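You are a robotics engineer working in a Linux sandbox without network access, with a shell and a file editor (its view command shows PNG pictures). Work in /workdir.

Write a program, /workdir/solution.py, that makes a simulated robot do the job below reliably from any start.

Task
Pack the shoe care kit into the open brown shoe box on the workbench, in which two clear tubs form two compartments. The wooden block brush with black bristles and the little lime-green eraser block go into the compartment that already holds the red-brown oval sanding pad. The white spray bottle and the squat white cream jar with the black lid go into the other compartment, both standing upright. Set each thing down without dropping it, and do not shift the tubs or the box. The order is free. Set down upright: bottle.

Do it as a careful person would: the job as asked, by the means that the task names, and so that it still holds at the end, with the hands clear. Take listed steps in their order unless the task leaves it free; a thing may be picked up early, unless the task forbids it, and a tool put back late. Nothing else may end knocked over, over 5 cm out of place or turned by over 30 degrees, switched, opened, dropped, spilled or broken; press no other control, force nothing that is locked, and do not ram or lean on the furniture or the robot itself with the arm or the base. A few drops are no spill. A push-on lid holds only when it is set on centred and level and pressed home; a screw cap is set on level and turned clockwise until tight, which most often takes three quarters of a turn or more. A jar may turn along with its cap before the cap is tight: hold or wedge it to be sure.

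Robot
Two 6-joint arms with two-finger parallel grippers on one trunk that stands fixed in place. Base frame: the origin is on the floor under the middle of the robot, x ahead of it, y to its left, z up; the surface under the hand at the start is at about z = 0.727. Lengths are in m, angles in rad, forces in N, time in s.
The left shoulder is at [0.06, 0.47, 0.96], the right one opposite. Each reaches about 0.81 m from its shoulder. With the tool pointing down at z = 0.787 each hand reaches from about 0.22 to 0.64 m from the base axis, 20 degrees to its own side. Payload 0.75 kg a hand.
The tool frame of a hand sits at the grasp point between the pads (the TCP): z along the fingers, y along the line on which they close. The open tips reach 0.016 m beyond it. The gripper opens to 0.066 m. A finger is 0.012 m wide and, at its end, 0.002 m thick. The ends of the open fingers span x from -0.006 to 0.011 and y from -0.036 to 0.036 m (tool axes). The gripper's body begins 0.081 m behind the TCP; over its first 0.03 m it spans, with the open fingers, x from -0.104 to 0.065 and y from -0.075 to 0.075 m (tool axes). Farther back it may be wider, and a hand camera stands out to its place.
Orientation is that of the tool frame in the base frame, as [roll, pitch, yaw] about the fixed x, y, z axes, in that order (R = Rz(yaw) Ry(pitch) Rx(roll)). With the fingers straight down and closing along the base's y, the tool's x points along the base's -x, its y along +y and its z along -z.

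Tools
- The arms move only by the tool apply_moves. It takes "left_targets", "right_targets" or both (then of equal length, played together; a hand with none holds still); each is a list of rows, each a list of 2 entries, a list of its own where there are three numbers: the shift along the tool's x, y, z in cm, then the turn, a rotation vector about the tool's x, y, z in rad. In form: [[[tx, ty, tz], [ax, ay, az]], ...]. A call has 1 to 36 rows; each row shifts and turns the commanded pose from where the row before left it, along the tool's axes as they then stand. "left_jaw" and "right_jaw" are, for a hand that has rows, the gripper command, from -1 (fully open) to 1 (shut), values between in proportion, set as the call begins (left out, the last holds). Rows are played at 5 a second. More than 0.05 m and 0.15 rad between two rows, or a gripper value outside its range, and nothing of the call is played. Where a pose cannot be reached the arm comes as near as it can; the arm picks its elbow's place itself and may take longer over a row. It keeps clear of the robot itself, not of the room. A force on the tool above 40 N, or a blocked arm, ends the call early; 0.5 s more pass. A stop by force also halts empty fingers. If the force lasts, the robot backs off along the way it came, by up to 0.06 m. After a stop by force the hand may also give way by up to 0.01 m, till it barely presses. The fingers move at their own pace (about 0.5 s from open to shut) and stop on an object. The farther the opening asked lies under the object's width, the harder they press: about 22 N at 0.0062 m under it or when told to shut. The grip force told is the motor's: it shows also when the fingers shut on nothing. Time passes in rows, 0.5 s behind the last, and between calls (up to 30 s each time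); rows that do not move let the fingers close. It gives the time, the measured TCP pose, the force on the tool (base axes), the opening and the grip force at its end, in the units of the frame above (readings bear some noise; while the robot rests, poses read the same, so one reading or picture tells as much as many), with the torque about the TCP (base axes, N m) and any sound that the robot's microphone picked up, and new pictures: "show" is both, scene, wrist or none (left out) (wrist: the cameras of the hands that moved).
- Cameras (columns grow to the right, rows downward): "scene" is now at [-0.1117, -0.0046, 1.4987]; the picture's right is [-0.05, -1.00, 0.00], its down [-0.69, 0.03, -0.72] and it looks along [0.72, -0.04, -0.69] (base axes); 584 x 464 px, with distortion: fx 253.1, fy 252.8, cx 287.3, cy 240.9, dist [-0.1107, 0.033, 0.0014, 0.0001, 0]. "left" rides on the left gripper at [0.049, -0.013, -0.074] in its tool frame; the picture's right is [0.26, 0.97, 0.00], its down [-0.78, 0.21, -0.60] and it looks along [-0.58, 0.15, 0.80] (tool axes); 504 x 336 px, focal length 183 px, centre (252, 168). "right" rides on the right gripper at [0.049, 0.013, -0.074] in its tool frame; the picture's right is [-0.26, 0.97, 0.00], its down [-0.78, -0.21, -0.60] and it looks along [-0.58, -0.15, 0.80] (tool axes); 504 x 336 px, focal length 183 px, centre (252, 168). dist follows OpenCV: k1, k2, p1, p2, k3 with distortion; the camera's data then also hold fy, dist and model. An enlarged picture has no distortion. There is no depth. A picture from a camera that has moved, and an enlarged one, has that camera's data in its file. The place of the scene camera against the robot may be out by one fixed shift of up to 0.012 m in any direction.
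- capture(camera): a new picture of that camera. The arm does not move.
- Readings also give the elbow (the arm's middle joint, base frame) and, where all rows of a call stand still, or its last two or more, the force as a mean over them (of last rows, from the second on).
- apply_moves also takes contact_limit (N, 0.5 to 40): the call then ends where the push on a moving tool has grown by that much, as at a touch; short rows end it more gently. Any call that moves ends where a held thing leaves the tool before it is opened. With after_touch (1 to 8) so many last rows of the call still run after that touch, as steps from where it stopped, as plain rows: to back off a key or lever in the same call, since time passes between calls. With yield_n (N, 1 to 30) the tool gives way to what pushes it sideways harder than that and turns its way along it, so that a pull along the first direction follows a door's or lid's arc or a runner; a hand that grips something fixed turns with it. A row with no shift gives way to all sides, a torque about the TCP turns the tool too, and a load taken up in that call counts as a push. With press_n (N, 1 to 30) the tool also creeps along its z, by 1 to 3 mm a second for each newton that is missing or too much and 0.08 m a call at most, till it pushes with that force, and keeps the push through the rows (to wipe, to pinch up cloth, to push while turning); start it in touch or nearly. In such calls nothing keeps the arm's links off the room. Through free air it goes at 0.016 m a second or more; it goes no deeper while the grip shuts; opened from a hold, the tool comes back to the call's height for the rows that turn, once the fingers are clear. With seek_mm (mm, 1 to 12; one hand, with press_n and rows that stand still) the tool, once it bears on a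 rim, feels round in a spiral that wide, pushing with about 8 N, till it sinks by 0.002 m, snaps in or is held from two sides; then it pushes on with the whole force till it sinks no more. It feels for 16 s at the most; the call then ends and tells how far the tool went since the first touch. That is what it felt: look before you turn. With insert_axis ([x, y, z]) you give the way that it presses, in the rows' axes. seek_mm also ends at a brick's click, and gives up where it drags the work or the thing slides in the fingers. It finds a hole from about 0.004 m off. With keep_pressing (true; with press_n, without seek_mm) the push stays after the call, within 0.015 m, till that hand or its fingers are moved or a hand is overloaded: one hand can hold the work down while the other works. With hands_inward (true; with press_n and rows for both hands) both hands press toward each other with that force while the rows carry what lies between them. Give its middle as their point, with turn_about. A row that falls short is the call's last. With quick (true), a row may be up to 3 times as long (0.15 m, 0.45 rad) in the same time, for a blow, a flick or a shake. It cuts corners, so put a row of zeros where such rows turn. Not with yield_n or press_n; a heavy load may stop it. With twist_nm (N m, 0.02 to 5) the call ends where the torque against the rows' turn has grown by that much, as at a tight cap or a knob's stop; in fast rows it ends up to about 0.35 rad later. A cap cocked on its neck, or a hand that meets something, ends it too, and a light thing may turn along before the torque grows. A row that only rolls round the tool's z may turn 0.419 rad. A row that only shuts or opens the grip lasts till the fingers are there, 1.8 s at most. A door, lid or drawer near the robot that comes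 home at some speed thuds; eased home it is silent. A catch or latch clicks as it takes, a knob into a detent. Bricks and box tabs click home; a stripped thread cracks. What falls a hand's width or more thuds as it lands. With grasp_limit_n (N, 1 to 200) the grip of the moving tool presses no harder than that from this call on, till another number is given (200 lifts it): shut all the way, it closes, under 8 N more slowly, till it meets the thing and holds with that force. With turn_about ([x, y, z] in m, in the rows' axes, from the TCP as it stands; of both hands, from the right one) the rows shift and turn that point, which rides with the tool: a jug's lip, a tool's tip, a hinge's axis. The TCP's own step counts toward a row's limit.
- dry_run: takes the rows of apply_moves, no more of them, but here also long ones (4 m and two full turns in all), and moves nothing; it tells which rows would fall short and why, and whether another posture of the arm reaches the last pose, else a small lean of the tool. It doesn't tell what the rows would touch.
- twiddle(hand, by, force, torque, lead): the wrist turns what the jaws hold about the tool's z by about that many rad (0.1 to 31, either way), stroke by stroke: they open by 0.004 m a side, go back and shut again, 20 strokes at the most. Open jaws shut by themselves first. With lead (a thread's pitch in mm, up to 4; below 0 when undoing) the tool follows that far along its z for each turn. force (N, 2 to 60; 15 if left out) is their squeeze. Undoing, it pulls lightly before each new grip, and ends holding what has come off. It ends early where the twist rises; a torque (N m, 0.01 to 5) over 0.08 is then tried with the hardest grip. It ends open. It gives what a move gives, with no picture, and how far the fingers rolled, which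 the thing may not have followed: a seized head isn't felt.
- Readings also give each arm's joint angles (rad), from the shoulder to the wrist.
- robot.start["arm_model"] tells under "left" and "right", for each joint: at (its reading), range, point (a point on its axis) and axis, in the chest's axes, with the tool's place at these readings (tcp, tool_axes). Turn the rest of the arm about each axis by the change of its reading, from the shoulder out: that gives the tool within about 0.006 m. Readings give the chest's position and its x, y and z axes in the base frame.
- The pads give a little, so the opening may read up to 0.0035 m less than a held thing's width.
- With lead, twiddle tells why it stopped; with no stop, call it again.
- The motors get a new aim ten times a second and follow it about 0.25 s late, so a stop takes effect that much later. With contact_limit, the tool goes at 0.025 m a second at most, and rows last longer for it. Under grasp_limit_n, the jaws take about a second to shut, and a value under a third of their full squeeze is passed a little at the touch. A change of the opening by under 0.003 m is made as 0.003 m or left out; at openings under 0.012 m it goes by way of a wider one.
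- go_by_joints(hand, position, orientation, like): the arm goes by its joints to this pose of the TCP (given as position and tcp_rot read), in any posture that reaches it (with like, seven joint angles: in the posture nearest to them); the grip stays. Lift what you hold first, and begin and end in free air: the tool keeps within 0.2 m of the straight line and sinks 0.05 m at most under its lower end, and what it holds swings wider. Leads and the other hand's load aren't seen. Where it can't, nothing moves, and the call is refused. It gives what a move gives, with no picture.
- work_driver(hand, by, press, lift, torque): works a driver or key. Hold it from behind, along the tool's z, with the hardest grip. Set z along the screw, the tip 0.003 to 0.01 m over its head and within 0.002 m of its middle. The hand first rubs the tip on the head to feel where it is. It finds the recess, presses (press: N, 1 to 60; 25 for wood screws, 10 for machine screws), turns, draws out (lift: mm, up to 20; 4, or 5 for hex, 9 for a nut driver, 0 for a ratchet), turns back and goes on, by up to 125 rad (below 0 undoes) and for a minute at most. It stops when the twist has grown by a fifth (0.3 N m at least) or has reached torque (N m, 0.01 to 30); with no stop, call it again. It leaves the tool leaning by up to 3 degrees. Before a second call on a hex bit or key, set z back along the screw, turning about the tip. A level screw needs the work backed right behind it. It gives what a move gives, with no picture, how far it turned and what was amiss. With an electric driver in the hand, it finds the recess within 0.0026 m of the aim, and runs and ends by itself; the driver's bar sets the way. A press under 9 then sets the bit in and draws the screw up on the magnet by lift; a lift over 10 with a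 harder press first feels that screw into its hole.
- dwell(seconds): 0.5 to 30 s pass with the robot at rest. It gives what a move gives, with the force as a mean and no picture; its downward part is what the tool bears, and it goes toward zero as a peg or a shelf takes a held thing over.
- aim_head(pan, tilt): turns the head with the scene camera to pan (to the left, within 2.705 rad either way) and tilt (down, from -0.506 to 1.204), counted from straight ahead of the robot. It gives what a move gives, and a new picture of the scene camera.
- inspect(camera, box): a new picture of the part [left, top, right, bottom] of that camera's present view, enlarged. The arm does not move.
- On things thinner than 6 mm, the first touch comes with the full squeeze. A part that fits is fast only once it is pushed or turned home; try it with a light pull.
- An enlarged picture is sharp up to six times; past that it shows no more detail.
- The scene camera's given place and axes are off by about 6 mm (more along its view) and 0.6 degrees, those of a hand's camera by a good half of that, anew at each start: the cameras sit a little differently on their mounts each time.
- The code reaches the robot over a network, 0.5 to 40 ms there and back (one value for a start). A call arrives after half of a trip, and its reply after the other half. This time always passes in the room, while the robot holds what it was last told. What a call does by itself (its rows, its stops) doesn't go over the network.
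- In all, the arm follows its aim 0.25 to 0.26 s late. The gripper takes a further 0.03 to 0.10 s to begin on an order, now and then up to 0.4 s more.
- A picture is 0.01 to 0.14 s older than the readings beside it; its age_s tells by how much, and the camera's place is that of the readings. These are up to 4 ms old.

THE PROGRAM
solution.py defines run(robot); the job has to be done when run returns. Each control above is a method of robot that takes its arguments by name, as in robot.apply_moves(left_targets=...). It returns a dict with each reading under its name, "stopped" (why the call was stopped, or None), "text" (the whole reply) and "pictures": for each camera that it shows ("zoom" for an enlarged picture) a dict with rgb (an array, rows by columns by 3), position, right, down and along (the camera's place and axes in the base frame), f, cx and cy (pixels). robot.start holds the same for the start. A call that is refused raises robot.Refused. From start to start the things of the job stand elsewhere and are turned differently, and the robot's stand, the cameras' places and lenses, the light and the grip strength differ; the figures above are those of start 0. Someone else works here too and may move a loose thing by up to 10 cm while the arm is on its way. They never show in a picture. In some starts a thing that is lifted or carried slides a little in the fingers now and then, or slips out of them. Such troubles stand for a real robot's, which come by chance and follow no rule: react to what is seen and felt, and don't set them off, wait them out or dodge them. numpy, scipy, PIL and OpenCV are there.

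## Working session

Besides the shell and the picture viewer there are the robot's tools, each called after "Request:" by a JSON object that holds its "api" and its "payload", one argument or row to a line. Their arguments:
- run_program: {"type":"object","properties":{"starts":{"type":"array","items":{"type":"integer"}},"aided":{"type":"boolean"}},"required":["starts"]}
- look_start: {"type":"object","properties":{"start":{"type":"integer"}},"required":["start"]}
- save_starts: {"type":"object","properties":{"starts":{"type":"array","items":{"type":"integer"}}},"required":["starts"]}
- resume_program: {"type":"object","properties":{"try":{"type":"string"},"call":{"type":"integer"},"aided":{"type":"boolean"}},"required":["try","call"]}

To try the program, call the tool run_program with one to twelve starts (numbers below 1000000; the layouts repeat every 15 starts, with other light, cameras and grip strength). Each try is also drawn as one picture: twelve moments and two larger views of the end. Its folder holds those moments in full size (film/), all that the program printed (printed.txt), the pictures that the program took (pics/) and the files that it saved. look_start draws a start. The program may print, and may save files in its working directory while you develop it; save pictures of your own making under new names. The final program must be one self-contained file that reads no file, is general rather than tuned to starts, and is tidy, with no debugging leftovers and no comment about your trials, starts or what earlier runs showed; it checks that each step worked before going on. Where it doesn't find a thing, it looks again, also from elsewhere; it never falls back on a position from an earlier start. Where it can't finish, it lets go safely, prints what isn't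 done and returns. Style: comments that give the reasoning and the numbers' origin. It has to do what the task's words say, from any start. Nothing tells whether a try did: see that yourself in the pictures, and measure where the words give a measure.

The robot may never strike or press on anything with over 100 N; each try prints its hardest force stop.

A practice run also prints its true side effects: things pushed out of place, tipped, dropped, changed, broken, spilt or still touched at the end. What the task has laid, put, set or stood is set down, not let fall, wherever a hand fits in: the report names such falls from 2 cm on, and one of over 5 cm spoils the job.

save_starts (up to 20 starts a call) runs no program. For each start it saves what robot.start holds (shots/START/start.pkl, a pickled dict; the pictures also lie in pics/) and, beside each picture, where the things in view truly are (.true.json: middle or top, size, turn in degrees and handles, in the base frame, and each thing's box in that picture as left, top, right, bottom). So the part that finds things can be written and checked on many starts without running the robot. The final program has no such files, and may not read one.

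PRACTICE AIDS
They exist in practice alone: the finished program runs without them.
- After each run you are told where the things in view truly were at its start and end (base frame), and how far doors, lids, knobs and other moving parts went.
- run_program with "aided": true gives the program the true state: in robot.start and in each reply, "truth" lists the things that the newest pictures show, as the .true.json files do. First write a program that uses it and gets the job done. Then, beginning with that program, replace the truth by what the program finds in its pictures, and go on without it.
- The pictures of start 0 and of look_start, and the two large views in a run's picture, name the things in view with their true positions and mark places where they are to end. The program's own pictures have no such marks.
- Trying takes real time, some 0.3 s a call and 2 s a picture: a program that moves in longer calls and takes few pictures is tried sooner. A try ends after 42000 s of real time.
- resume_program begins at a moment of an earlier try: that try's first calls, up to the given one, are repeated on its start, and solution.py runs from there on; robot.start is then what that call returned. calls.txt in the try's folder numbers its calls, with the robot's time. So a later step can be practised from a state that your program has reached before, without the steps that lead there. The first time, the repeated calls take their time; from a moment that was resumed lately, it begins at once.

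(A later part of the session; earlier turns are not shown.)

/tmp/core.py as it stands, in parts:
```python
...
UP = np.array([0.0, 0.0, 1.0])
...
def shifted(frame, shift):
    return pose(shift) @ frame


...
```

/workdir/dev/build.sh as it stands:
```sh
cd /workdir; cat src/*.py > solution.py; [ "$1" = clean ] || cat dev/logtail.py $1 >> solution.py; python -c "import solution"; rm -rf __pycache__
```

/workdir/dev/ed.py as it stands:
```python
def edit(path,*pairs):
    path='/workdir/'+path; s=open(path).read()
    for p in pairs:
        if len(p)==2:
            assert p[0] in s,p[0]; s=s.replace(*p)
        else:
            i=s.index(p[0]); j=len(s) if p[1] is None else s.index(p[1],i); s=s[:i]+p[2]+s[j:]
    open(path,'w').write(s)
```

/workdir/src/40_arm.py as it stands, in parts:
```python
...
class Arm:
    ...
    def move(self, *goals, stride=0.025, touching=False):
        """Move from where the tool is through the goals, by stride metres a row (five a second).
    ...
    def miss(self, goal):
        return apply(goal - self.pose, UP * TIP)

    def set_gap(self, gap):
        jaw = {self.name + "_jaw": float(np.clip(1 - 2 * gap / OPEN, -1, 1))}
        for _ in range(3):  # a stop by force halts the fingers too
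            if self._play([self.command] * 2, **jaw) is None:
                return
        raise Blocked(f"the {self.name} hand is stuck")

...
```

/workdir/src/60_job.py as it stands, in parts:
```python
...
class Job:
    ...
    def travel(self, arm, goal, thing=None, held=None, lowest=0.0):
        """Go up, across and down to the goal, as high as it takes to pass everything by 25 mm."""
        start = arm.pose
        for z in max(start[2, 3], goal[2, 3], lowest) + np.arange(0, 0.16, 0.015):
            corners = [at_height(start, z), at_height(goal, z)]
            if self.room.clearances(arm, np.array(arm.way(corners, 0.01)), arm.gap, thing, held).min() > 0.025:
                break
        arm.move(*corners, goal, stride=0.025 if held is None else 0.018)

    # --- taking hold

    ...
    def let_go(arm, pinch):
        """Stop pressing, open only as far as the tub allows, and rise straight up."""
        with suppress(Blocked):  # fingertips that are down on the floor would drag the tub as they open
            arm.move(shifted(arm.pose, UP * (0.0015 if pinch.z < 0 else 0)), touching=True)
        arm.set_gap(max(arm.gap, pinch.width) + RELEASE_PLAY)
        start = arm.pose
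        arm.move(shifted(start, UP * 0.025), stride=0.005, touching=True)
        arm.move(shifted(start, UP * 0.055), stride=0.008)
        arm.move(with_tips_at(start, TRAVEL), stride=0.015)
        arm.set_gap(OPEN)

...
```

Request:
{"api": "run_program", "payload": {
  "starts": [1,8],
  "aided": true
}}

```text
start 1: the program ran to its end; ended at 511 s after 339 calls; force stops 0; side effects: none; picture: runs/018_start1/film.png
truly, at the start (base frame, m): brown shoe cream jar middle [0.45, 0.24, 0.748], turned -90.0 degrees; suds box top [0.5, 0.07, 0.735], turned -90.0 degrees; black bristle brush middle [0.345, -0.284, 0.744], turned 21.0 degrees; rinse box top [0.5, -0.07, 0.735], turned -90.0 degrees; lime eraser block middle [0.302, 0.011, 0.731], turned 147.0 degrees; shoe cleaner bottle middle [0.242, 0.179, 0.796], turned 149.0 degrees; shoe cleaner spray button middle [0.242, 0.179, 0.886], slid to -0.0 (shut 0.0, open 0.006); shoe cleaner spray top middle [0.242, 0.179, 0.863], turned 149.0 degrees; rinse water box middle [0.5, -0.07, 0.762], turned -90.0 degrees; brown shoe box middle [0.5, 0.0, 0.78], turned -90.0 degrees; oval sanding pad middle [0.5, -0.07, 0.737], turned -90.0 degrees; cream jar lid middle [0.45, 0.24, 0.766], turned -90.0 degrees; soapy water box middle [0.5, 0.07, 0.76], turned -90.0 degrees
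truly, at the end (base frame, m): brown shoe cream jar middle [0.531, 0.066, 0.756], turned -9.0 degrees; suds box top [0.5, 0.069, 0.735], turned -90.0 degrees; black bristle brush middle [0.505, -0.075, 0.756], turned 0.0 degrees; rinse box top [0.501, -0.07, 0.735], turned -90.0 degrees; lime eraser block middle [0.507, -0.045, 0.744], turned -180.0 degrees; shoe cleaner bottle middle [0.467, 0.079, 0.804], turned -171.0 degrees; brown shoe box lid middle [0.34, -0.53, 0.742], turned -90.0 degrees; black trainer middle [0.533, -0.45, 0.779], turned 90.0 degrees
truly, parts that move: shoe cleaner spray button slides from 0 (shut) to 6 (open) mm: -0 at the start, -0 to -0 on the way, -0 at the end; sneaker tongue turns from 0 (shut) to 115 (open) degrees: 6 at the start, 6 to 6 on the way, 6 at the end
faked stopped in row 1 (left hand): the force on the tool changed by as much as was asked; the commanded pose now lies on the row's line, as far along as the tool got 1.6654065556655047
Packing the cream jar: the left arm was stopped by force (fake).
Packing the eraser: the fingers are 0 mm apart, which does not suit the eraser.
Packing the eraser: the eraser is no longer where it was.
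Packing the brush: the fingers are 0 mm apart, which does not suit the brush.
robot time 511 s, 339 calls, cpu 59 s

start 8: the program ran to its end; ended at 550 s after 351 calls; force stops 0; side effects: none; picture: runs/018_start8/film.png
truly, at the start (base frame, m): brown shoe cream jar middle [0.45, 0.24, 0.748], turned -90.0 degrees; suds box top [0.5, 0.07, 0.735], turned -90.0 degrees; black bristle brush middle [0.517, -0.231, 0.744], turned -46.0 degrees; rinse box top [0.5, -0.07, 0.735], turned -90.0 degrees; lime eraser block middle [0.309, 0.022, 0.731], turned -6.0 degrees; shoe cleaner bottle middle [0.354, 0.236, 0.796], turned 104.0 degrees; shoe cleaner spray button middle [0.354, 0.236, 0.886], slid to -0.0 (shut 0.0, open 0.006); shoe cleaner spray top middle [0.354, 0.236, 0.863], turned 104.0 degrees; cream jar lid middle [0.45, 0.24, 0.766], turned -90.0 degrees; soapy water box middle [0.5, 0.07, 0.76], turned -90.0 degrees; brown shoe box middle [0.5, 0.0, 0.78], turned -90.0 degrees; rinse water box middle [0.5, -0.07, 0.762], turned -90.0 degrees; oval sanding pad middle [0.5, -0.07, 0.737], turned -90.0 degrees; sneaker tongue middle [0.758, 0.067, 0.837], turned to 6.0 degrees (shut 0.0, open 115.0)
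truly, at the end (base frame, m): brown shoe cream jar middle [0.533, 0.065, 0.756], turned -155.0 degrees; suds box top [0.5, 0.07, 0.735], turned -90.0 degrees; black bristle brush middle [0.51, -0.082, 0.756], turned 180.0 degrees; rinse box top [0.501, -0.069, 0.735], turned -90.0 degrees; lime eraser block middle [0.505, -0.049, 0.744], turned 0.0 degrees; shoe cleaner bottle middle [0.464, 0.066, 0.804], turned 134.0 degrees; brown shoe box lid middle [0.34, -0.53, 0.742], turned -90.0 degrees; black trainer middle [0.533, -0.45, 0.779], turned 90.0 degrees; sponge middle [0.535, -0.705, 0.743]
truly, parts that move: shoe cleaner spray button slides from 0 (shut) to 6 (open) mm: -0 at the start, -0 to -0 on the way, -0 at the end; sneaker tongue turns from 0 (shut) to 115 (open) degrees: 6 at the start, 6 to 6 on the way, 6 at the end
faked stopped in row 1 (left hand): the force on the tool changed by as much as was asked; the commanded pose now lies on the row's line, as far along as the tool got 1.507771400041366
Packing the cream jar: the left arm was stopped by force (fake).
Packing the cream jar: the fingers are 0 mm apart, which does not suit the cream jar.
Packing the eraser: the fingers are 0 mm apart, which does not suit the eraser.
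Packing the brush: the fingers are 0 mm apart, which does not suit the brush.
robot time 550 s, 351 calls, cpu 64 s
```

```bash
cd /workdir && python dev/summ.py 018; python dev/lowstat.py '01[78]'
```

```text
== 018_start1
46 extra stopped in row 1 (left hand): the force on the tool changed by as much as was asked; the commanded pose now lies on the row's line, as far along ['call', 'move', 'descend', 'take']
47 TROUBLE the left arm was stopped by force (fake) ['move', 'descend', 'take', 'pack']
81 inhand cream jar v33 q0.63 err (-2.0 0.2 4.1) tilt 2/0 slide (-2.1 -0.3 10.3) [-0.6 -2.5  0.1]
83 inhand cream jar v34 q0.76 err (-1.2 -0.2 1.4) tilt 3/3 slide (-2.4 -0.1 14.2) [-1.4 -1.   0.2]
130 TROUBLE the fingers are 0 mm apart, which does not suit the eraser ['check_grip', 'in_hand', 'carry', 'pack']
153 TROUBLE the eraser is no longer where it was ['track', 'take', 'pack']
236 TROUBLE the fingers are 0 mm apart, which does not suit the brush ['check_grip', 'in_hand', 'carry', 'pack']
314 inhand spray bottle v99 q0.60 err (-1.7 -0.8 9.7) slide (2.3 -0.1 10.3) [ 0.7  0.3 -0. ]
316 inhand spray bottle v100 q0.76 err (-0.9 0.9 2.2) tilt 1/1 slide (3.5 -0.1 17.0) [ 0.4 -0.3  0.5]
== 018_start8
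50 extra stopped in row 1 (left hand): the force on the tool changed by as much as was asked; the commanded pose now lies on the row's line, as far along ['call', 'move', 'descend', 'take']
51 TROUBLE the left arm was stopped by force (fake) ['move', 'descend', 'take', 'pack']
85 TROUBLE the fingers are 0 mm apart, which does not suit the cream jar ['check_grip', 'in_hand', 'carry', 'pack']
168 TROUBLE the fingers are 0 mm apart, which does not suit the eraser ['check_grip', 'in_hand', 'carry', 'pack']
249 TROUBLE the fingers are 0 mm apart, which does not suit the brush ['check_grip', 'in_hand', 'carry', 'pack']
328 inhand spray bottle v100 q0.70 err (-1.7 -1.0 3.5) slide (1.9 -0.2 15.5) [ 0.5 -0.1 -0.1]
342 release spray bottle high 0.002
      miss x y | fall | moved on release x y | tub on lowering | tub on release
cream jar 3 
 mean [ 3.5 -1.3 -0.3  0.3 -0.3  0.   0.   0.   0. ] 
 max  [3.9 2.8 1.  1.  1.  0.  0.  0.  0. ] 
 2,1,4 0,1,3,6 -2,1,3,6
spray bottle 3 
 mean [ 2.5 -1.3  0.7 -0.3  0.   0.   0.   0.3 -0.3] 
 max  [3.8 1.8 2.  1.  1.  0.  0.  1.  1. ] 
 1,2,4 3,3,3,7 2,4
brush 3 
 mean [ 3.3  0.4  0.   0.7 -1.3  0.3  0.   0.   0.3] 
 max  [4.4 2.  0.  1.  2.  1.  0.  0.  1. ] 
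 -1,1,4 2,2,3,6 -1,1,3,6
eraser 3 
 mean [ 3.4 -0.4  1.3 -0.3 -0.7  0.3 -0.3 -1.   0. ] 
 max  [4.4 2.  4.  1.  2.  1.  1.  4.  0. ] 
 0,1,4 -1,1,3,6 0,-1,2,4
```

```bash
cd /workdir && python dev/rep.py 018_start1 all 128 175 | grep -v ' move ' | cut -c1-170 | head -50; echo; python dev/rep.py 017_start99939 all 100 135 | cut -c1-170 | head -60
```

```text
128 carry: 765[-2 -3 -5] 
129 gap r 40 -> 40.0
130 gap r 0 -> 0.0
130 TROUBLE the fingers are 0 mm apart, which does not suit the eraser
131 gap r 0 -> 0.0
132 release []
133 let_go: 762[-1 -2 -2] 
134 gap r 41 -> 40.9
135 let_go: 785[-2 -4 -7] 815[0 0 -1] 942[0 -1 1] 
138 gap r 66 -> 66.1
143 PLAN eraser right c0.20 lean 10 {'width': 0.034, 'z': -0.002, 'ahead': 0.0, 'yaw': 1.5707963267948966, 'cost': 0.0}
144 travel: 942[3 0 3] 
145 fit eraser v52 q0.72 err (-1.2 1.6 0.5) yaw 0.4 confirm<follow
145 fit spray bottle v52 q0.25 err (-1.1 1.5 0.0) confirm<follow
145 fit spray bottle v52 q0.37 err (96.0 31.4 -0.0) seek<follow
146 travel: 942[0 -2 -4] 
147 gap r 54 -> 53.9
148 take: 816[2 2 4] 801[1 2 2] 
150 fit eraser v53 q0.85 err (-2.7 0.9 2.6) yaw 0.6 confirm<track
151 take: 782[0 0 1] 767[0 -1 1] 
153 fit eraser v54 q0.06 err (12.5 69.0 0.4) yaw -26.8 confirm<track
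153 TROUBLE the eraser is no longer where it was
154 release []
155 let_go: 770[0 -1 -2] 
156 gap r 61 -> 60.9
157 let_go: 792[0 -2 -4] 822[0 -1 -2] 942[1 0 -2] 
160 gap r 66 -> 66.1
163 fit eraser v57 q0.07 err (14.3 69.5 0.5) yaw -22.7 confirm<survey
167 fit eraser v60 q0.00 None seek_by_head<survey
168 PLAN eraser right c0.22 lean 10 {'width': 0.034, 'z': -0.002, 'ahead': 0.0, 'yaw': 1.5707963267948966, 'cost': 0.0}
169 travel: 942[3 0 3] 
170 fit eraser v63 q0.75 err (-1.4 1.8 0.5) yaw -1.2 confirm<follow
170 fit spray bottle v63 q0.76 err (-0.2 4.6 -0.0) confirm<follow
171 travel: 942[1 -4 -4] 
172 gap r 54 -> 53.9
173 take: 816[3 2 3] 801[1 2 2] 
175 fit eraser v64 q0.81 err (-2.0 0.9 2.2) yaw -0.4 confirm<track

100 take: 756[0 -2 1] 746[0 0 2] 742[0 -1 6] 748[0 0 0] 
104 gap l 0 -> 30.0
105 fit spray bottle v39 q0.83 err (-0.7 0.4 0.1) confirm<follow
106 carry: 768[-1 2 -6] 
107 inhand eraser v40 q0.88 err (-2.5 -1.8 2.4) yaw -0.0 slide (3.8 -0.0 1.7) [ 0.   0.1 -0. ]
107 final eraser (535.7 6.8 747.1) yaw -164 tilt 12 clear (7.3 12.9 3.7 10.3)
108 travel: 872[-3 0 2] 
109 inhand eraser v41 q0.76 err (-1.2 -1.7 1.4) yaw 0.0 tilt 12/12 slide (4.0 0.0 1.9) [-0.1  0.2  0.3]
109 final eraser (535.7 6.8 747.1) yaw -164 tilt 12 clear (7.1 12.9 3.9 10.3)
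111 carry: 856[-2 1 0] 836[0 0 0] 816[2 1 1] 796[2 1 -1] 
115 inhand eraser v43 q0.79 err (-1.4 -2.9 1.0) yaw -0.6 tilt 12/12 slide (3.5 0.0 2.6) [-0.2  0.3  0.3]
116 lower: 788[1 -1 2] 776[0 -1 1] 768[0 0 -1] 764[0 -2 0] 761[0 -2 1] 758[1 -2 4] 
122 release [(' block', [0.538, 0.007, 0.747], 0.739, 12)]
123 let_go: 764[0 0 -2] 
124 gap l 41 -> 41.1
125 let_go: 788[-1 1 -5] 818[1 1 -4] 941[-1 0 -2] 
128 gap l 66 -> 65.9
129 inspect_tub: 941[0 0 -2] 
130 SHIFT rinse water box(-3.0 -1.0) oval sanding pad(-4.0 -1.0)
130 fit eraser v45 q0.58 err (-2.6 -0.9 0.5) yaw -1.2 tilt 0/20 confirm<inspect_tub
134 PLAN brush right c2.21 lean 35 {'width': 0.036, 'z': 0.021, 'ahead': 0.02, 'yaw': 0.0, 'cost': 0.3}
135 travel: 940[-1 -1 -1] 
```

```bash
cd /workdir && PYTHONPATH=dev python -B - <<'E'
from ed import edit
edit('src/60_job.py',
('''        with suppress(Blocked):  # fingertips that''','''        arm.set_gap(max(arm.gap''','''        start = arm.pose
        with suppress(Blocked):
            for rise in np.arange(0, 0.009, 0.0015):
                arm.move(shifted(start, UP * rise), touching=True)
                # Fingertips that reach down to the floor must lift off it, or they drag the tub as they open.
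                if pinch.z > 0 or arm.miss(start)[2] < -0.0008:
                    break
'''))
E
bash dev/build.sh
```

```text
(no output)
```

Request:
{"api": "run_program", "payload": {
  "starts": [99939,30,32,33,36,41],
  "aided": true
}}

```text
start 99939: the program ran to its end; ended at 365 s after 226 calls; force stops 0; side effects: none; picture: runs/019_start99939/film.png
truly, at the start (base frame, m): brown shoe cream jar middle [0.45, 0.34, 0.748], turned -90.0 degrees; suds box top [0.5, 0.17, 0.735], turned -90.0 degrees; black bristle brush middle [0.284, -0.217, 0.744], turned 139.0 degrees; rinse box top [0.5, 0.03, 0.735], turned -90.0 degrees; lime eraser block middle [0.259, -0.001, 0.731], turned 1.0 degrees; shoe cleaner bottle middle [0.264, 0.294, 0.796], turned -53.0 degrees; shoe cleaner spray button middle [0.264, 0.294, 0.886], slid to -0.0 (shut 0.0, open 0.006); shoe cleaner spray top middle [0.264, 0.294, 0.863], turned -53.0 degrees; rinse water box middle [0.5, 0.03, 0.762], turned -90.0 degrees; oval sanding pad middle [0.5, 0.03, 0.737], turned -90.0 degrees; brown shoe box middle [0.5, 0.1, 0.78], turned -90.0 degrees; cream jar lid middle [0.45, 0.34, 0.766], turned -90.0 degrees; soapy water box middle [0.5, 0.17, 0.76], turned -90.0 degrees; black trainer middle [0.533, -0.35, 0.779], turned 90.0 degrees
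truly, at the end (base frame, m): brown shoe cream jar middle [0.532, 0.175, 0.756], turned 0.0 degrees; suds box top [0.501, 0.169, 0.735], turned -90.0 degrees; black bristle brush middle [0.515, 0.026, 0.756], turned 24.0 degrees; rinse box top [0.502, 0.029, 0.735], turned -90.0 degrees; lime eraser block middle [0.543, 0.006, 0.743], turned 20.0 degrees; shoe cleaner bottle middle [0.469, 0.165, 0.804], turned 167.0 degrees; brown shoe box lid middle [0.34, -0.43, 0.742], turned -90.0 degrees; sponge middle [0.535, -0.605, 0.743]
truly, parts that move: shoe cleaner spray button slides from 0 (shut) to 6 (open) mm: -0 at the start, -0 to -0 on the way, -0 at the end; shoe dryer door turns from 0 (shut) to 115 (open) degrees: 0 at the start, 0 to 0 on the way, 0 at the end; sneaker tongue turns from 0 (shut) to 115 (open) degrees: 6 at the start, 6 to 6 on the way, 6 at the end; dryer heat dial turns from -50 (shut) to 50 (open) degrees: -50 at the start, -50 to -50 on the way, -50 at the end
robot time 365 s, 226 calls, cpu 50 s

start 30: the program ran to its end; ended at 399 s after 249 calls; force stops 0; side effects: none; picture: runs/019_start30/film.png
truly, at the start (base frame, m): brown shoe cream jar middle [0.45, 0.24, 0.748], turned -90.0 degrees; suds box top [0.5, 0.07, 0.735], turned -90.0 degrees; black bristle brush middle [0.464, -0.261, 0.744], turned 32.0 degrees; rinse box top [0.5, -0.07, 0.735], turned -90.0 degrees; lime eraser block middle [0.254, -0.202, 0.731], turned -131.0 degrees; shoe cleaner bottle middle [0.297, 0.087, 0.796], turned 90.0 degrees; shoe cleaner spray button middle [0.297, 0.087, 0.886], slid to -0.0 (shut 0.0, open 0.006); shoe cleaner spray top middle [0.297, 0.087, 0.863], turned 90.0 degrees; cream jar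 lid middle [0.45, 0.24, 0.766], turned -90.0 degrees; soapy water box middle [0.5, 0.07, 0.76], turned -90.0 degrees; brown shoe box middle [0.5, 0.0, 0.78], turned -90.0 degrees; rinse water box middle [0.5, -0.07, 0.762], turned -90.0 degrees; oval sanding pad middle [0.5, -0.07, 0.737], turned -90.0 degrees; sneaker tongue middle [0.758, 0.067, 0.837], turned to 6.0 degrees (shut 0.0, open 115.0); unlaced white sneaker middle [0.762, 0.062, 0.785], turned -53.0 degrees
truly, at the end (base frame, m): brown shoe cream jar middle [0.532, 0.06, 0.756], turned -90.0 degrees; suds box top [0.5, 0.069, 0.735], turned -90.0 degrees; black bristle brush middle [0.505, -0.079, 0.756], turned 0.0 degrees; rinse box top [0.5, -0.07, 0.735], turned -90.0 degrees; lime eraser block middle [0.506, -0.046, 0.744], turned 180.0 degrees; shoe cleaner bottle middle [0.465, 0.072, 0.804], turned 160.0 degrees; brown shoe box lid middle [0.34, -0.53, 0.742], turned -90.0 degrees; black trainer middle [0.533, -0.45, 0.779], turned 90.0 degrees
truly, parts that move: shoe cleaner spray button slides from 0 (shut) to 6 (open) mm: -0 at the start, -0 to -0 on the way, -0 at the end; sneaker tongue turns from 0 (shut) to 115 (open) degrees: 6 at the start, 6 to 6 on the way, 6 at the end
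Packing the eraser: the eraser is no longer where it was.
robot time 399 s, 249 calls, cpu 58 s

start 32: the program ran to its end; ended at 366 s after 229 calls; force stops 0; side effects: none; picture: runs/019_start32/film.png
truly, at the start (base frame, m): brown shoe cream jar middle [0.45, 0.19, 0.748], turned -90.0 degrees; suds box top [0.5, 0.02, 0.735], turned -90.0 degrees; black bristle brush middle [0.399, -0.344, 0.744], turned -114.0 degrees; rinse box top [0.5, -0.12, 0.735], turned -90.0 degrees; lime eraser block middle [0.234, -0.228, 0.731], turned -76.0 degrees; shoe cleaner bottle middle [0.337, 0.153, 0.796], turned 18.0 degrees; shoe cleaner spray button middle [0.337, 0.153, 0.886], slid to -0.0 (shut 0.0, open 0.006); shoe cleaner spray top middle [0.337, 0.153, 0.863], turned 18.0 degrees; cream jar lid middle [0.45, 0.19, 0.766], turned -90.0 degrees; soapy water box middle [0.5, 0.02, 0.76], turned -90.0 degrees; rinse water box middle [0.5, -0.12, 0.762], turned -90.0 degrees; brown shoe box middle [0.5, -0.05, 0.78], turned -90.0 degrees; oval sanding pad middle [0.5, -0.12, 0.737], turned -90.0 degrees
truly, at the end (base frame, m): brown shoe cream jar middle [0.529, 0.017, 0.756], turned -60.0 degrees; suds box top [0.501, 0.02, 0.735], turned -90.0 degrees; black bristle brush middle [0.51, -0.129, 0.756], turned -180.0 degrees; rinse box top [0.501, -0.119, 0.735], turned -90.0 degrees; lime eraser block middle [0.504, -0.098, 0.744], turned -180.0 degrees; shoe cleaner bottle middle [0.468, 0.029, 0.804], turned 39.0 degrees; brown shoe box lid middle [0.34, -0.58, 0.742], turned -90.0 degrees; black trainer middle [0.533, -0.5, 0.779], turned 90.0 degrees
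truly, parts that move: shoe cleaner spray button slides from 0 (shut) to 6 (open) mm: -0 at the start, -0 to -0 on the way, -0 at the end; sneaker tongue turns from 0 (shut) to 115 (open) degrees: 6 at the start, 6 to 6 on the way, 6 at the end
robot time 366 s, 229 calls, cpu 57 s

start 33: the program ran to its end; ended at 361 s after 229 calls; force stops 0; side effects: none; picture: runs/019_start33/film.png
truly, at the start (base frame, m): brown shoe cream jar middle [0.45, 0.29, 0.748], turned -90.0 degrees; suds box top [0.5, 0.12, 0.735], turned -90.0 degrees; black bristle brush middle [0.397, -0.235, 0.744], turned 53.0 degrees; rinse box top [0.5, -0.02, 0.735], turned -90.0 degrees; lime eraser block middle [0.348, -0.121, 0.731], turned -16.0 degrees; shoe cleaner bottle middle [0.25, 0.092, 0.796], turned -50.0 degrees; shoe cleaner spray button middle [0.25, 0.092, 0.886], slid to -0.0 (shut 0.0, open 0.006); shoe cleaner spray top middle [0.25, 0.092, 0.863], turned -50.0 degrees; rinse water box middle [0.5, -0.02, 0.762], turned -90.0 degrees; oval sanding pad middle [0.5, -0.02, 0.737], turned -90.0 degrees; brown shoe box middle [0.5, 0.05, 0.78], turned -90.0 degrees; cream jar lid middle [0.45, 0.29, 0.766], turned -90.0 degrees; soapy water box middle [0.5, 0.12, 0.76], turned -90.0 degrees; black trainer middle [0.533, -0.4, 0.779], turned 90.0 degrees
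truly, at the end (base frame, m): brown shoe cream jar middle [0.528, 0.122, 0.756], turned -1.0 degrees; suds box top [0.501, 0.12, 0.735], turned -90.0 degrees; black bristle brush middle [0.51, -0.025, 0.756], turned 0.0 degrees; rinse box top [0.501, -0.019, 0.735], turned -90.0 degrees; lime eraser block middle [0.505, 0.007, 0.744], turned 0.0 degrees; shoe cleaner bottle middle [0.467, 0.106, 0.804], turned 30.0 degrees; brown shoe box lid middle [0.34, -0.48, 0.742], turned -90.0 degrees; sponge middle [0.535, -0.655, 0.743]; black trainer middle [0.533, -0.4, 0.779], turned 90.0 degrees
truly, parts that move: shoe cleaner spray button slides from 0 (shut) to 6 (open) mm: -0 at the start, -0 to -0 on the way, -0 at the end; sneaker tongue turns from 0 (shut) to 115 (open) degrees: 6 at the start, 6 to 6 on the way, 6 at the end
robot time 361 s, 229 calls, cpu 48 s

start 36: the program ran to its end; ended at 378 s after 232 calls; force stops 0; side effects: none; picture: runs/019_start36/film.png
truly, at the start (base frame, m): brown shoe cream jar middle [0.4, 0.29, 0.748], turned -90.0 degrees; suds box top [0.45, 0.12, 0.735], turned -90.0 degrees; black bristle brush middle [0.318, -0.231, 0.744], turned 86.0 degrees; rinse box top [0.45, -0.02, 0.735], turned -90.0 degrees; lime eraser block middle [0.307, -0.114, 0.731], turned 2.0 degrees; shoe cleaner bottle middle [0.246, 0.171, 0.796], turned 83.0 degrees; shoe cleaner spray button middle [0.246, 0.171, 0.886], slid to -0.0 (shut 0.0, open 0.006); shoe cleaner spray top middle [0.246, 0.171, 0.863], turned 83.0 degrees; rinse water box middle [0.45, -0.02, 0.762], turned -90.0 degrees; oval sanding pad middle [0.45, -0.02, 0.737], turned -90.0 degrees; brown shoe box middle [0.45, 0.05, 0.78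], turned -90.0 degrees; soapy water box middle [0.45, 0.12, 0.76], turned -90.0 degrees; cream jar lid middle [0.4, 0.29, 0.766], turned -90.0 degrees; black trainer middle [0.483, -0.4, 0.779], turned 90.0 degrees; pale shoe brush middle [0.699, -0.001, 0.749], turned 134.0 degrees; sneaker tongue middle [0.708, 0.118, 0.837], turned to 6.0 degrees (shut 0.0, open 115.0)
truly, at the end (base frame, m): brown shoe cream jar middle [0.481, 0.126, 0.756], turned -4.0 degrees; suds box top [0.45, 0.12, 0.735], turned -90.0 degrees; black bristle brush middle [0.443, -0.012, 0.756], turned 12.0 degrees; rinse box top [0.451, -0.02, 0.735], turned -90.0 degrees; lime eraser block middle [0.493, -0.039, 0.743], turned -14.0 degrees; shoe cleaner bottle middle [0.422, 0.11, 0.804], turned -77.0 degrees; brown shoe box lid middle [0.29, -0.48, 0.742], turned -90.0 degrees; black trainer middle [0.483, -0.4, 0.779], turned 90.0 degrees; sponge middle [0.485, -0.655, 0.743]
truly, parts that move: shoe cleaner spray button slides from 0 (shut) to 6 (open) mm: -0 at the start, -0 to -0 on the way, -0 at the end; sneaker tongue turns from 0 (shut) to 115 (open) degrees: 6 at the start, 6 to 6 on the way, 6 at the end; shoe dryer door turns from 0 (shut) to 115 (open) degrees: 0 at the start, 0 to 0 on the way, 0 at the end
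robot time 378 s, 232 calls, cpu 58 s

start 41: the program ran to its end; ended at 352 s after 228 calls; force stops 0; side effects: none; picture: runs/019_start41/film.png
truly, at the start (base frame, m): brown shoe cream jar middle [0.5, 0.24, 0.748], turned -90.0 degrees; suds box top [0.55, 0.07, 0.735], turned -90.0 degrees; black bristle brush middle [0.316, -0.179, 0.744], turned -138.0 degrees; rinse box top [0.55, -0.07, 0.735], turned -90.0 degrees; lime eraser block middle [0.316, -0.03, 0.731], turned -148.0 degrees; shoe cleaner bottle middle [0.294, 0.065, 0.796], turned 137.0 degrees; shoe cleaner spray button middle [0.294, 0.065, 0.886], slid to -0.0 (shut 0.0, open 0.006); shoe cleaner spray top middle [0.294, 0.065, 0.863], turned 137.0 degrees; cream jar lid middle [0.5, 0.24, 0.766], turned -90.0 degrees; soapy water box middle [0.55, 0.07, 0.76], turned -90.0 degrees; brown shoe box middle [0.55, 0.0, 0.78], turned -90.0 degrees; rinse water box middle [0.55, -0.07, 0.762], turned -90.0 degrees; oval sanding pad middle [0.55, -0.07, 0.737], turned -90.0 degrees
truly, at the end (base frame, m): brown shoe cream jar middle [0.585, 0.06, 0.756], turned -100.0 degrees; suds box top [0.551, 0.069, 0.735], turned -90.0 degrees; black bristle brush middle [0.546, -0.072, 0.756], turned 156.0 degrees; lime eraser block middle [0.578, -0.052, 0.744], turned 164.0 degrees; shoe cleaner bottle middle [0.522, 0.077, 0.804], turned -172.0 degrees; brown shoe box lid middle [0.39, -0.53, 0.742], turned -90.0 degrees
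truly, parts that move: shoe cleaner spray button slides from 0 (shut) to 6 (open) mm: -0 at the start, -0 to -0 on the way, -0 at the end; sneaker tongue turns from 0 (shut) to 115 (open) degrees: 6 at the start, 6 to 6 on the way, 6 at the end
robot time 352 s, 228 calls, cpu 46 s
```

```bash
cd /workdir && python dev/summ.py 019; python dev/lowstat.py '019'; for s in 30 32 33 36 41 99939; do python dev/rep.py 019_start$s all 60 200 | grep -A2 "release \[(' block" | cut -c1-170; done
```

```text
== 019_start30
cal left q0.65 [-1.3 -0.3 -0.3  3.8  3.4  1.3] [ 5  1  9 -3 -2 -1  2  0 -2 13  3  8 -5  0]
96 TROUBLE the eraser is no longer where it was ['track', 'take', 'pack']
== 019_start32
== 019_start33
cal right q0.64 [ 0.4  0.5 -0.6 -1.7  1.7 -0.4] [-5  5  6 -1  4  1  1  6 -4  6  2 13 -1  2]
== 019_start36
cal left q0.67 [ 1.3  0.2  0.  -3.2 -0.2 -0.9] [-4 -4  4  5  4  1  1 -2  7  6 -3 -3 -7  0]
110 inhand eraser v40 q0.43 err (-5.6 -0.6 3.8) yaw -1.7 tilt 5/2 slide (2.2 -0.6 1.1) [0.1 0.6 0.1]
112 inhand eraser v41 q0.28 err (-3.7 -0.7 1.4) yaw -1.2 tilt 12/9 slide (2.2 -0.6 1.1) [0.1 0.6 0.1]
118 inhand eraser v43 q0.30 err (-4.7 -0.8 1.9) yaw -1.1 tilt 11/9 slide (2.2 -0.6 1.1) [0.1 0.6 0.1]
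== 019_start41
== 019_start99939
      miss x y | fall | moved on release x y | tub on lowering | tub on release
cream jar 6 
 mean [ 2.5 -0.9 -0.3  0.3  0.5  0.   0.   0.   0. ] 
 max  [3.8 2.8 1.  1.  3.  0.  0.  0.  0. ] 
 1,1,2,5 1,2,4 0,0,3,5 1,0,2,5 2,2,3,6 0,1,4
spray bottle 6 
 mean [ 3.4 -0.9  0.   0.7 -0.7  0.5  0.   0.2 -0.5] 
 max  [6.8 2.  0.  2.  1.  1.  0.  1.  1. ] 
 -1,0,2,5 1,1,3,6 0,0,3,6 0,3,2,5 -2,0,3,6 0,1,4
brush 6 
 mean [ 3.2  0.2 -0.3  0.  -0.7  0.2  0.2  0.   0. ] 
 max  [4.5 1.5 1.  1.  2.  1.  1.  0.  0. ] 
 -1,1,3,6 1,1,4 2,1,2,4 2,2,3,5 2,0,2,5 -3,0,2,5
eraser 6 
 mean [ 3.7 -0.2  1.3  0.5 -0.2  0.3  0.   0.3  0. ] 
 max  [5.8 3.6 4.  3.  3.  1.  1.  1.  1. ] 
 1,1,4 -1,0,3,5 0,0,3,6 0,1,5 -2,0,3,5 0,1,4
146 release [(' block', [0.504, -0.049, 0.744], 0.739, 4)]
147 let_go: 757[1 1 0] 759[-1 -1 -1] 760[1 2 4] 
150 gap r 41 -> 41.2
124 release [(' block', [0.504, -0.098, 0.744], 0.739, 3)]
125 let_go: 757[0 0 0] 758[1 1 -1] 760[1 1 -3] 761[1 0 -4] 763[0 0 -5] 764[-1 -1 -6] 
131 gap r 41 -> 41.3
124 release [(' block', [0.505, 0.006, 0.744], 0.739, 7)]
125 let_go: 758[1 1 1] 759[0 1 -1] 761[-1 -1 -2] 762[0 0 0] 
129 gap r 41 -> 40.6
125 release [(' block', [0.493, -0.039, 0.745], 0.739, 10)]
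126 let_go: 758[1 -1 0] 760[0 0 -1] 761[0 0 -3] 763[-1 1 -4] 764[-2 2 -6] 766[-1 2 -7] 
132 gap l 19 -> 19.2
125 release [(' block', [0.576, -0.052, 0.747], 0.739, 11)]
126 let_go: 760[0 0 0] 761[0 0 -1] 763[1 1 1] 
129 gap r 41 -> 41.4
122 release [(' block', [0.539, 0.008, 0.747], 0.739, 11)]
123 let_go: 761[1 -1 -1] 763[0 0 -1] 764[0 0 -3] 766[0 0 -2] 
127 gap l 41 -> 41.1
```

```bash
cd /workdir && awk 'length>110 {print FILENAME":"FNR": "length": "$0}' src/*.py; cat src/*.py | wc
```

```text
src/20_vision.py:90: 111:             across, along = (contrast(sample(image, at + span * way) - sample(image, at - span * way), weights)
src/20_vision.py:107: 111:         peak = ((middle > before) & (middle >= after)) / (1 + (slant / (0.3 * middle + 0.3 * self.grain)) ** 4)
src/20_vision.py:151: 112:     return x, np.array([h.sum() / visible_count(s) for h, s in zip(np.split(hits, cuts), np.split(seen, cuts))])
src/20_vision.py:251: 113:         return guess @ pose((x[0], x[1], 0), UP * x[2]), shifted(turn_about(view.pose[:3, 3], x[3:6]), UP * x[6])
src/30_things.py:64: 119:         return edge if self.round else np.vstack([edge, oblong(half, 0), grid(steps(half[0] - 0.005, 0.01), [0], [0])])
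src/30_things.py:82: 114:             parts = [(weights, outline[keep]) for (weights, outline), keep in zip(parts, shown) if keep.sum() > 3]
src/30_things.py:104: 125:         return np.mean([view.edge_scores(weights, apply(to_camera, apply(frame, outline[::2]) + shifts[:, None, None]), span)
src/30_things.py:121: 112:         return [pose(place) for place in best_apart(np.vstack([c + shifts for c in centres]), scores, 0.007, 6)]
src/30_things.py:136: 113:                 frames = [pose((*patch[:2, 3], middle[2]), UP * yaw) for yaw in np.radians(np.arange(0, 180, 5))]
src/30_things.py:166: 112:         body = silhouette(turned((0.022, 0), (0.0245, 0.004), (0.0245, 0.105), (0.0235, 0.112), (0.0205, 0.119),
src/30_things.py:170: 118:                 (BLACK, collar[collar[:, 0, 2] < 0.135])] if norm(eye[:2]) > 0.035 else [(ANY, body), (BLACK, collar)]
src/30_things.py:185: 111:         return [(WOOD, strokes(oblong((0.0487, 0.0172), 0.0337, 0.004), 70)), (ANY, silhouette(wood, eye, 70))]
src/40_arm.py:29: 111:     finger = np.array([[(x0, y0, z), (x1, y0, z), (x1, y1, z), (x0, y1, z)] for z, x0, x1, y0, y1 in sections])
src/40_arm.py:195: 113:         """Send the robot through these commanded poses and let it come to rest. Returns why it stopped early."""
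src/40_arm.py:222: 112:                        orientation=readings[self.name + "_tcp_rot"], like=readings[self.name + "_joint angles"])
src/40_arm.py:239: 111:             stray = self.stray / (1 + (norm((tool - start)[:3, 3]) / 0.1) ** 2)  # it holds for short ways only
src/40_arm.py:309: 120:             cameras = [inv(self._true_tool(angles, lever, errors) @ mount) for (_, angles), lever in zip(shots, levers)]
src/40_arm.py:310: 114:             return [apply(camera, outline) for camera, outlines in zip(cameras, parts) for _, outline in outlines]
src/40_arm.py:332: 117:         scores = sum(view.edge_scores(weights, np.array(many), 4) for (view, weights), many in zip(layers, outlines))
src/50_plan.py:5: 114: TAKE_PLAY, RELEASE_PLAY = 0.02, 0.007  # how much wider than a thing the fingers open, on the bench and in the tub
src/50_plan.py:15: 111:             (grid((-0.104, -0.08, -0.055, -0.03), steps(0.022, 0.022), [-0.095]), 0.0),  # the bracket opposite
src/50_plan.py:32: 118:             self.places[thing] = shifted(on_bench(*frame[:2, 3], heading(frame[:, 0])), UP * (tub.rest if tub else 0))
src/50_plan.py:55: 115:             inside = -plan_distance(local, [a + share * (b - a) for a, b in zip(tub.floor, tub.mouth)], TUB_CORNER)
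src/50_plan.py:58: 112:         distances += [thing.distance(frame, points) for thing, frame in self.places.items() if thing is not but]
src/50_plan.py:64: 113:         borne = self.box.tub_round(frame) if local[2] > FREE_TUB.rest / 2 else plan_distance(local, BOX_HALF) > 0
src/50_plan.py:81: 118:             result.append(np.minimum(self.distance(points, thing), self._through_wall(points, tools)).min(1) - radius)
src/50_plan.py:92: 111:             costs[fine] = np.exp((margin - self.clearances(arm, tools[fine], gap, thing, held)) / SPARE).sum(1)
src/50_plan.py:191: 113:     costs = costs + [0.02 * norm(turn_of(inv(plan.target) @ frame)) + 3 * norm(frame[:3, 3] - plan.target[:3, 3])
src/60_job.py:8: 113: CALIBRATION_VIEWS = ((75, 35, 0.28), (50, 45, 0.33), (35, 25, 0.28), (0, 30, 0.3), (5, 15, 0.18), (40, 20, 0.18))
src/60_job.py:26: 113:         self.picture = self.link.call("aim_head", pan=float(heading(ray)), tilt=float(tilt))["pictures"]["scene"]
src/60_job.py:169: 118:             fits = [fit for middle, view in zip(middles, views) for fit in self.candidates(thing, view, middle, 0.25)]
src/60_job.py:191: 111:         for azimuth in (10, 80, 45) if tub is PAD_TUB else (80, 45, 10):  # first along the gap between the two
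src/60_job.py:194: 121:             arm.move(tool_pose((*middle[:2], TRAVEL + 0.02), -arm.side * np.radians(azimuth), 0.15) @ pose((0.04, 0, 0)))
src/60_job.py:219: 111:             if self.room.clearances(arm, np.array(arm.way(corners, 0.01)), arm.gap, thing, held).min() > 0.025:
src/60_job.py:288: 113:             raise Trouble(f"the fingers are {arm.gap * 1000:.0f} mm apart, which does not suit the {thing.name}")
src/60_job.py:297: 112:         slips = [pose((thing.slide * x, 0, thing.slide * z), (0, thing.sway * tilt, 0)) for x, z, tilt in tries]
src/60_job.py:337: 116:                   and not (other in room.places and self.follow(other, self.close_view(other, room.places[other])))]
src/60_job.py:341: 118:         self.travel(arm, shifted(final_pose(room, thing, plan, held), UP * (BOX_HEIGHT + 0.005)), thing, held, lowest)
   1545    9685   76707
```

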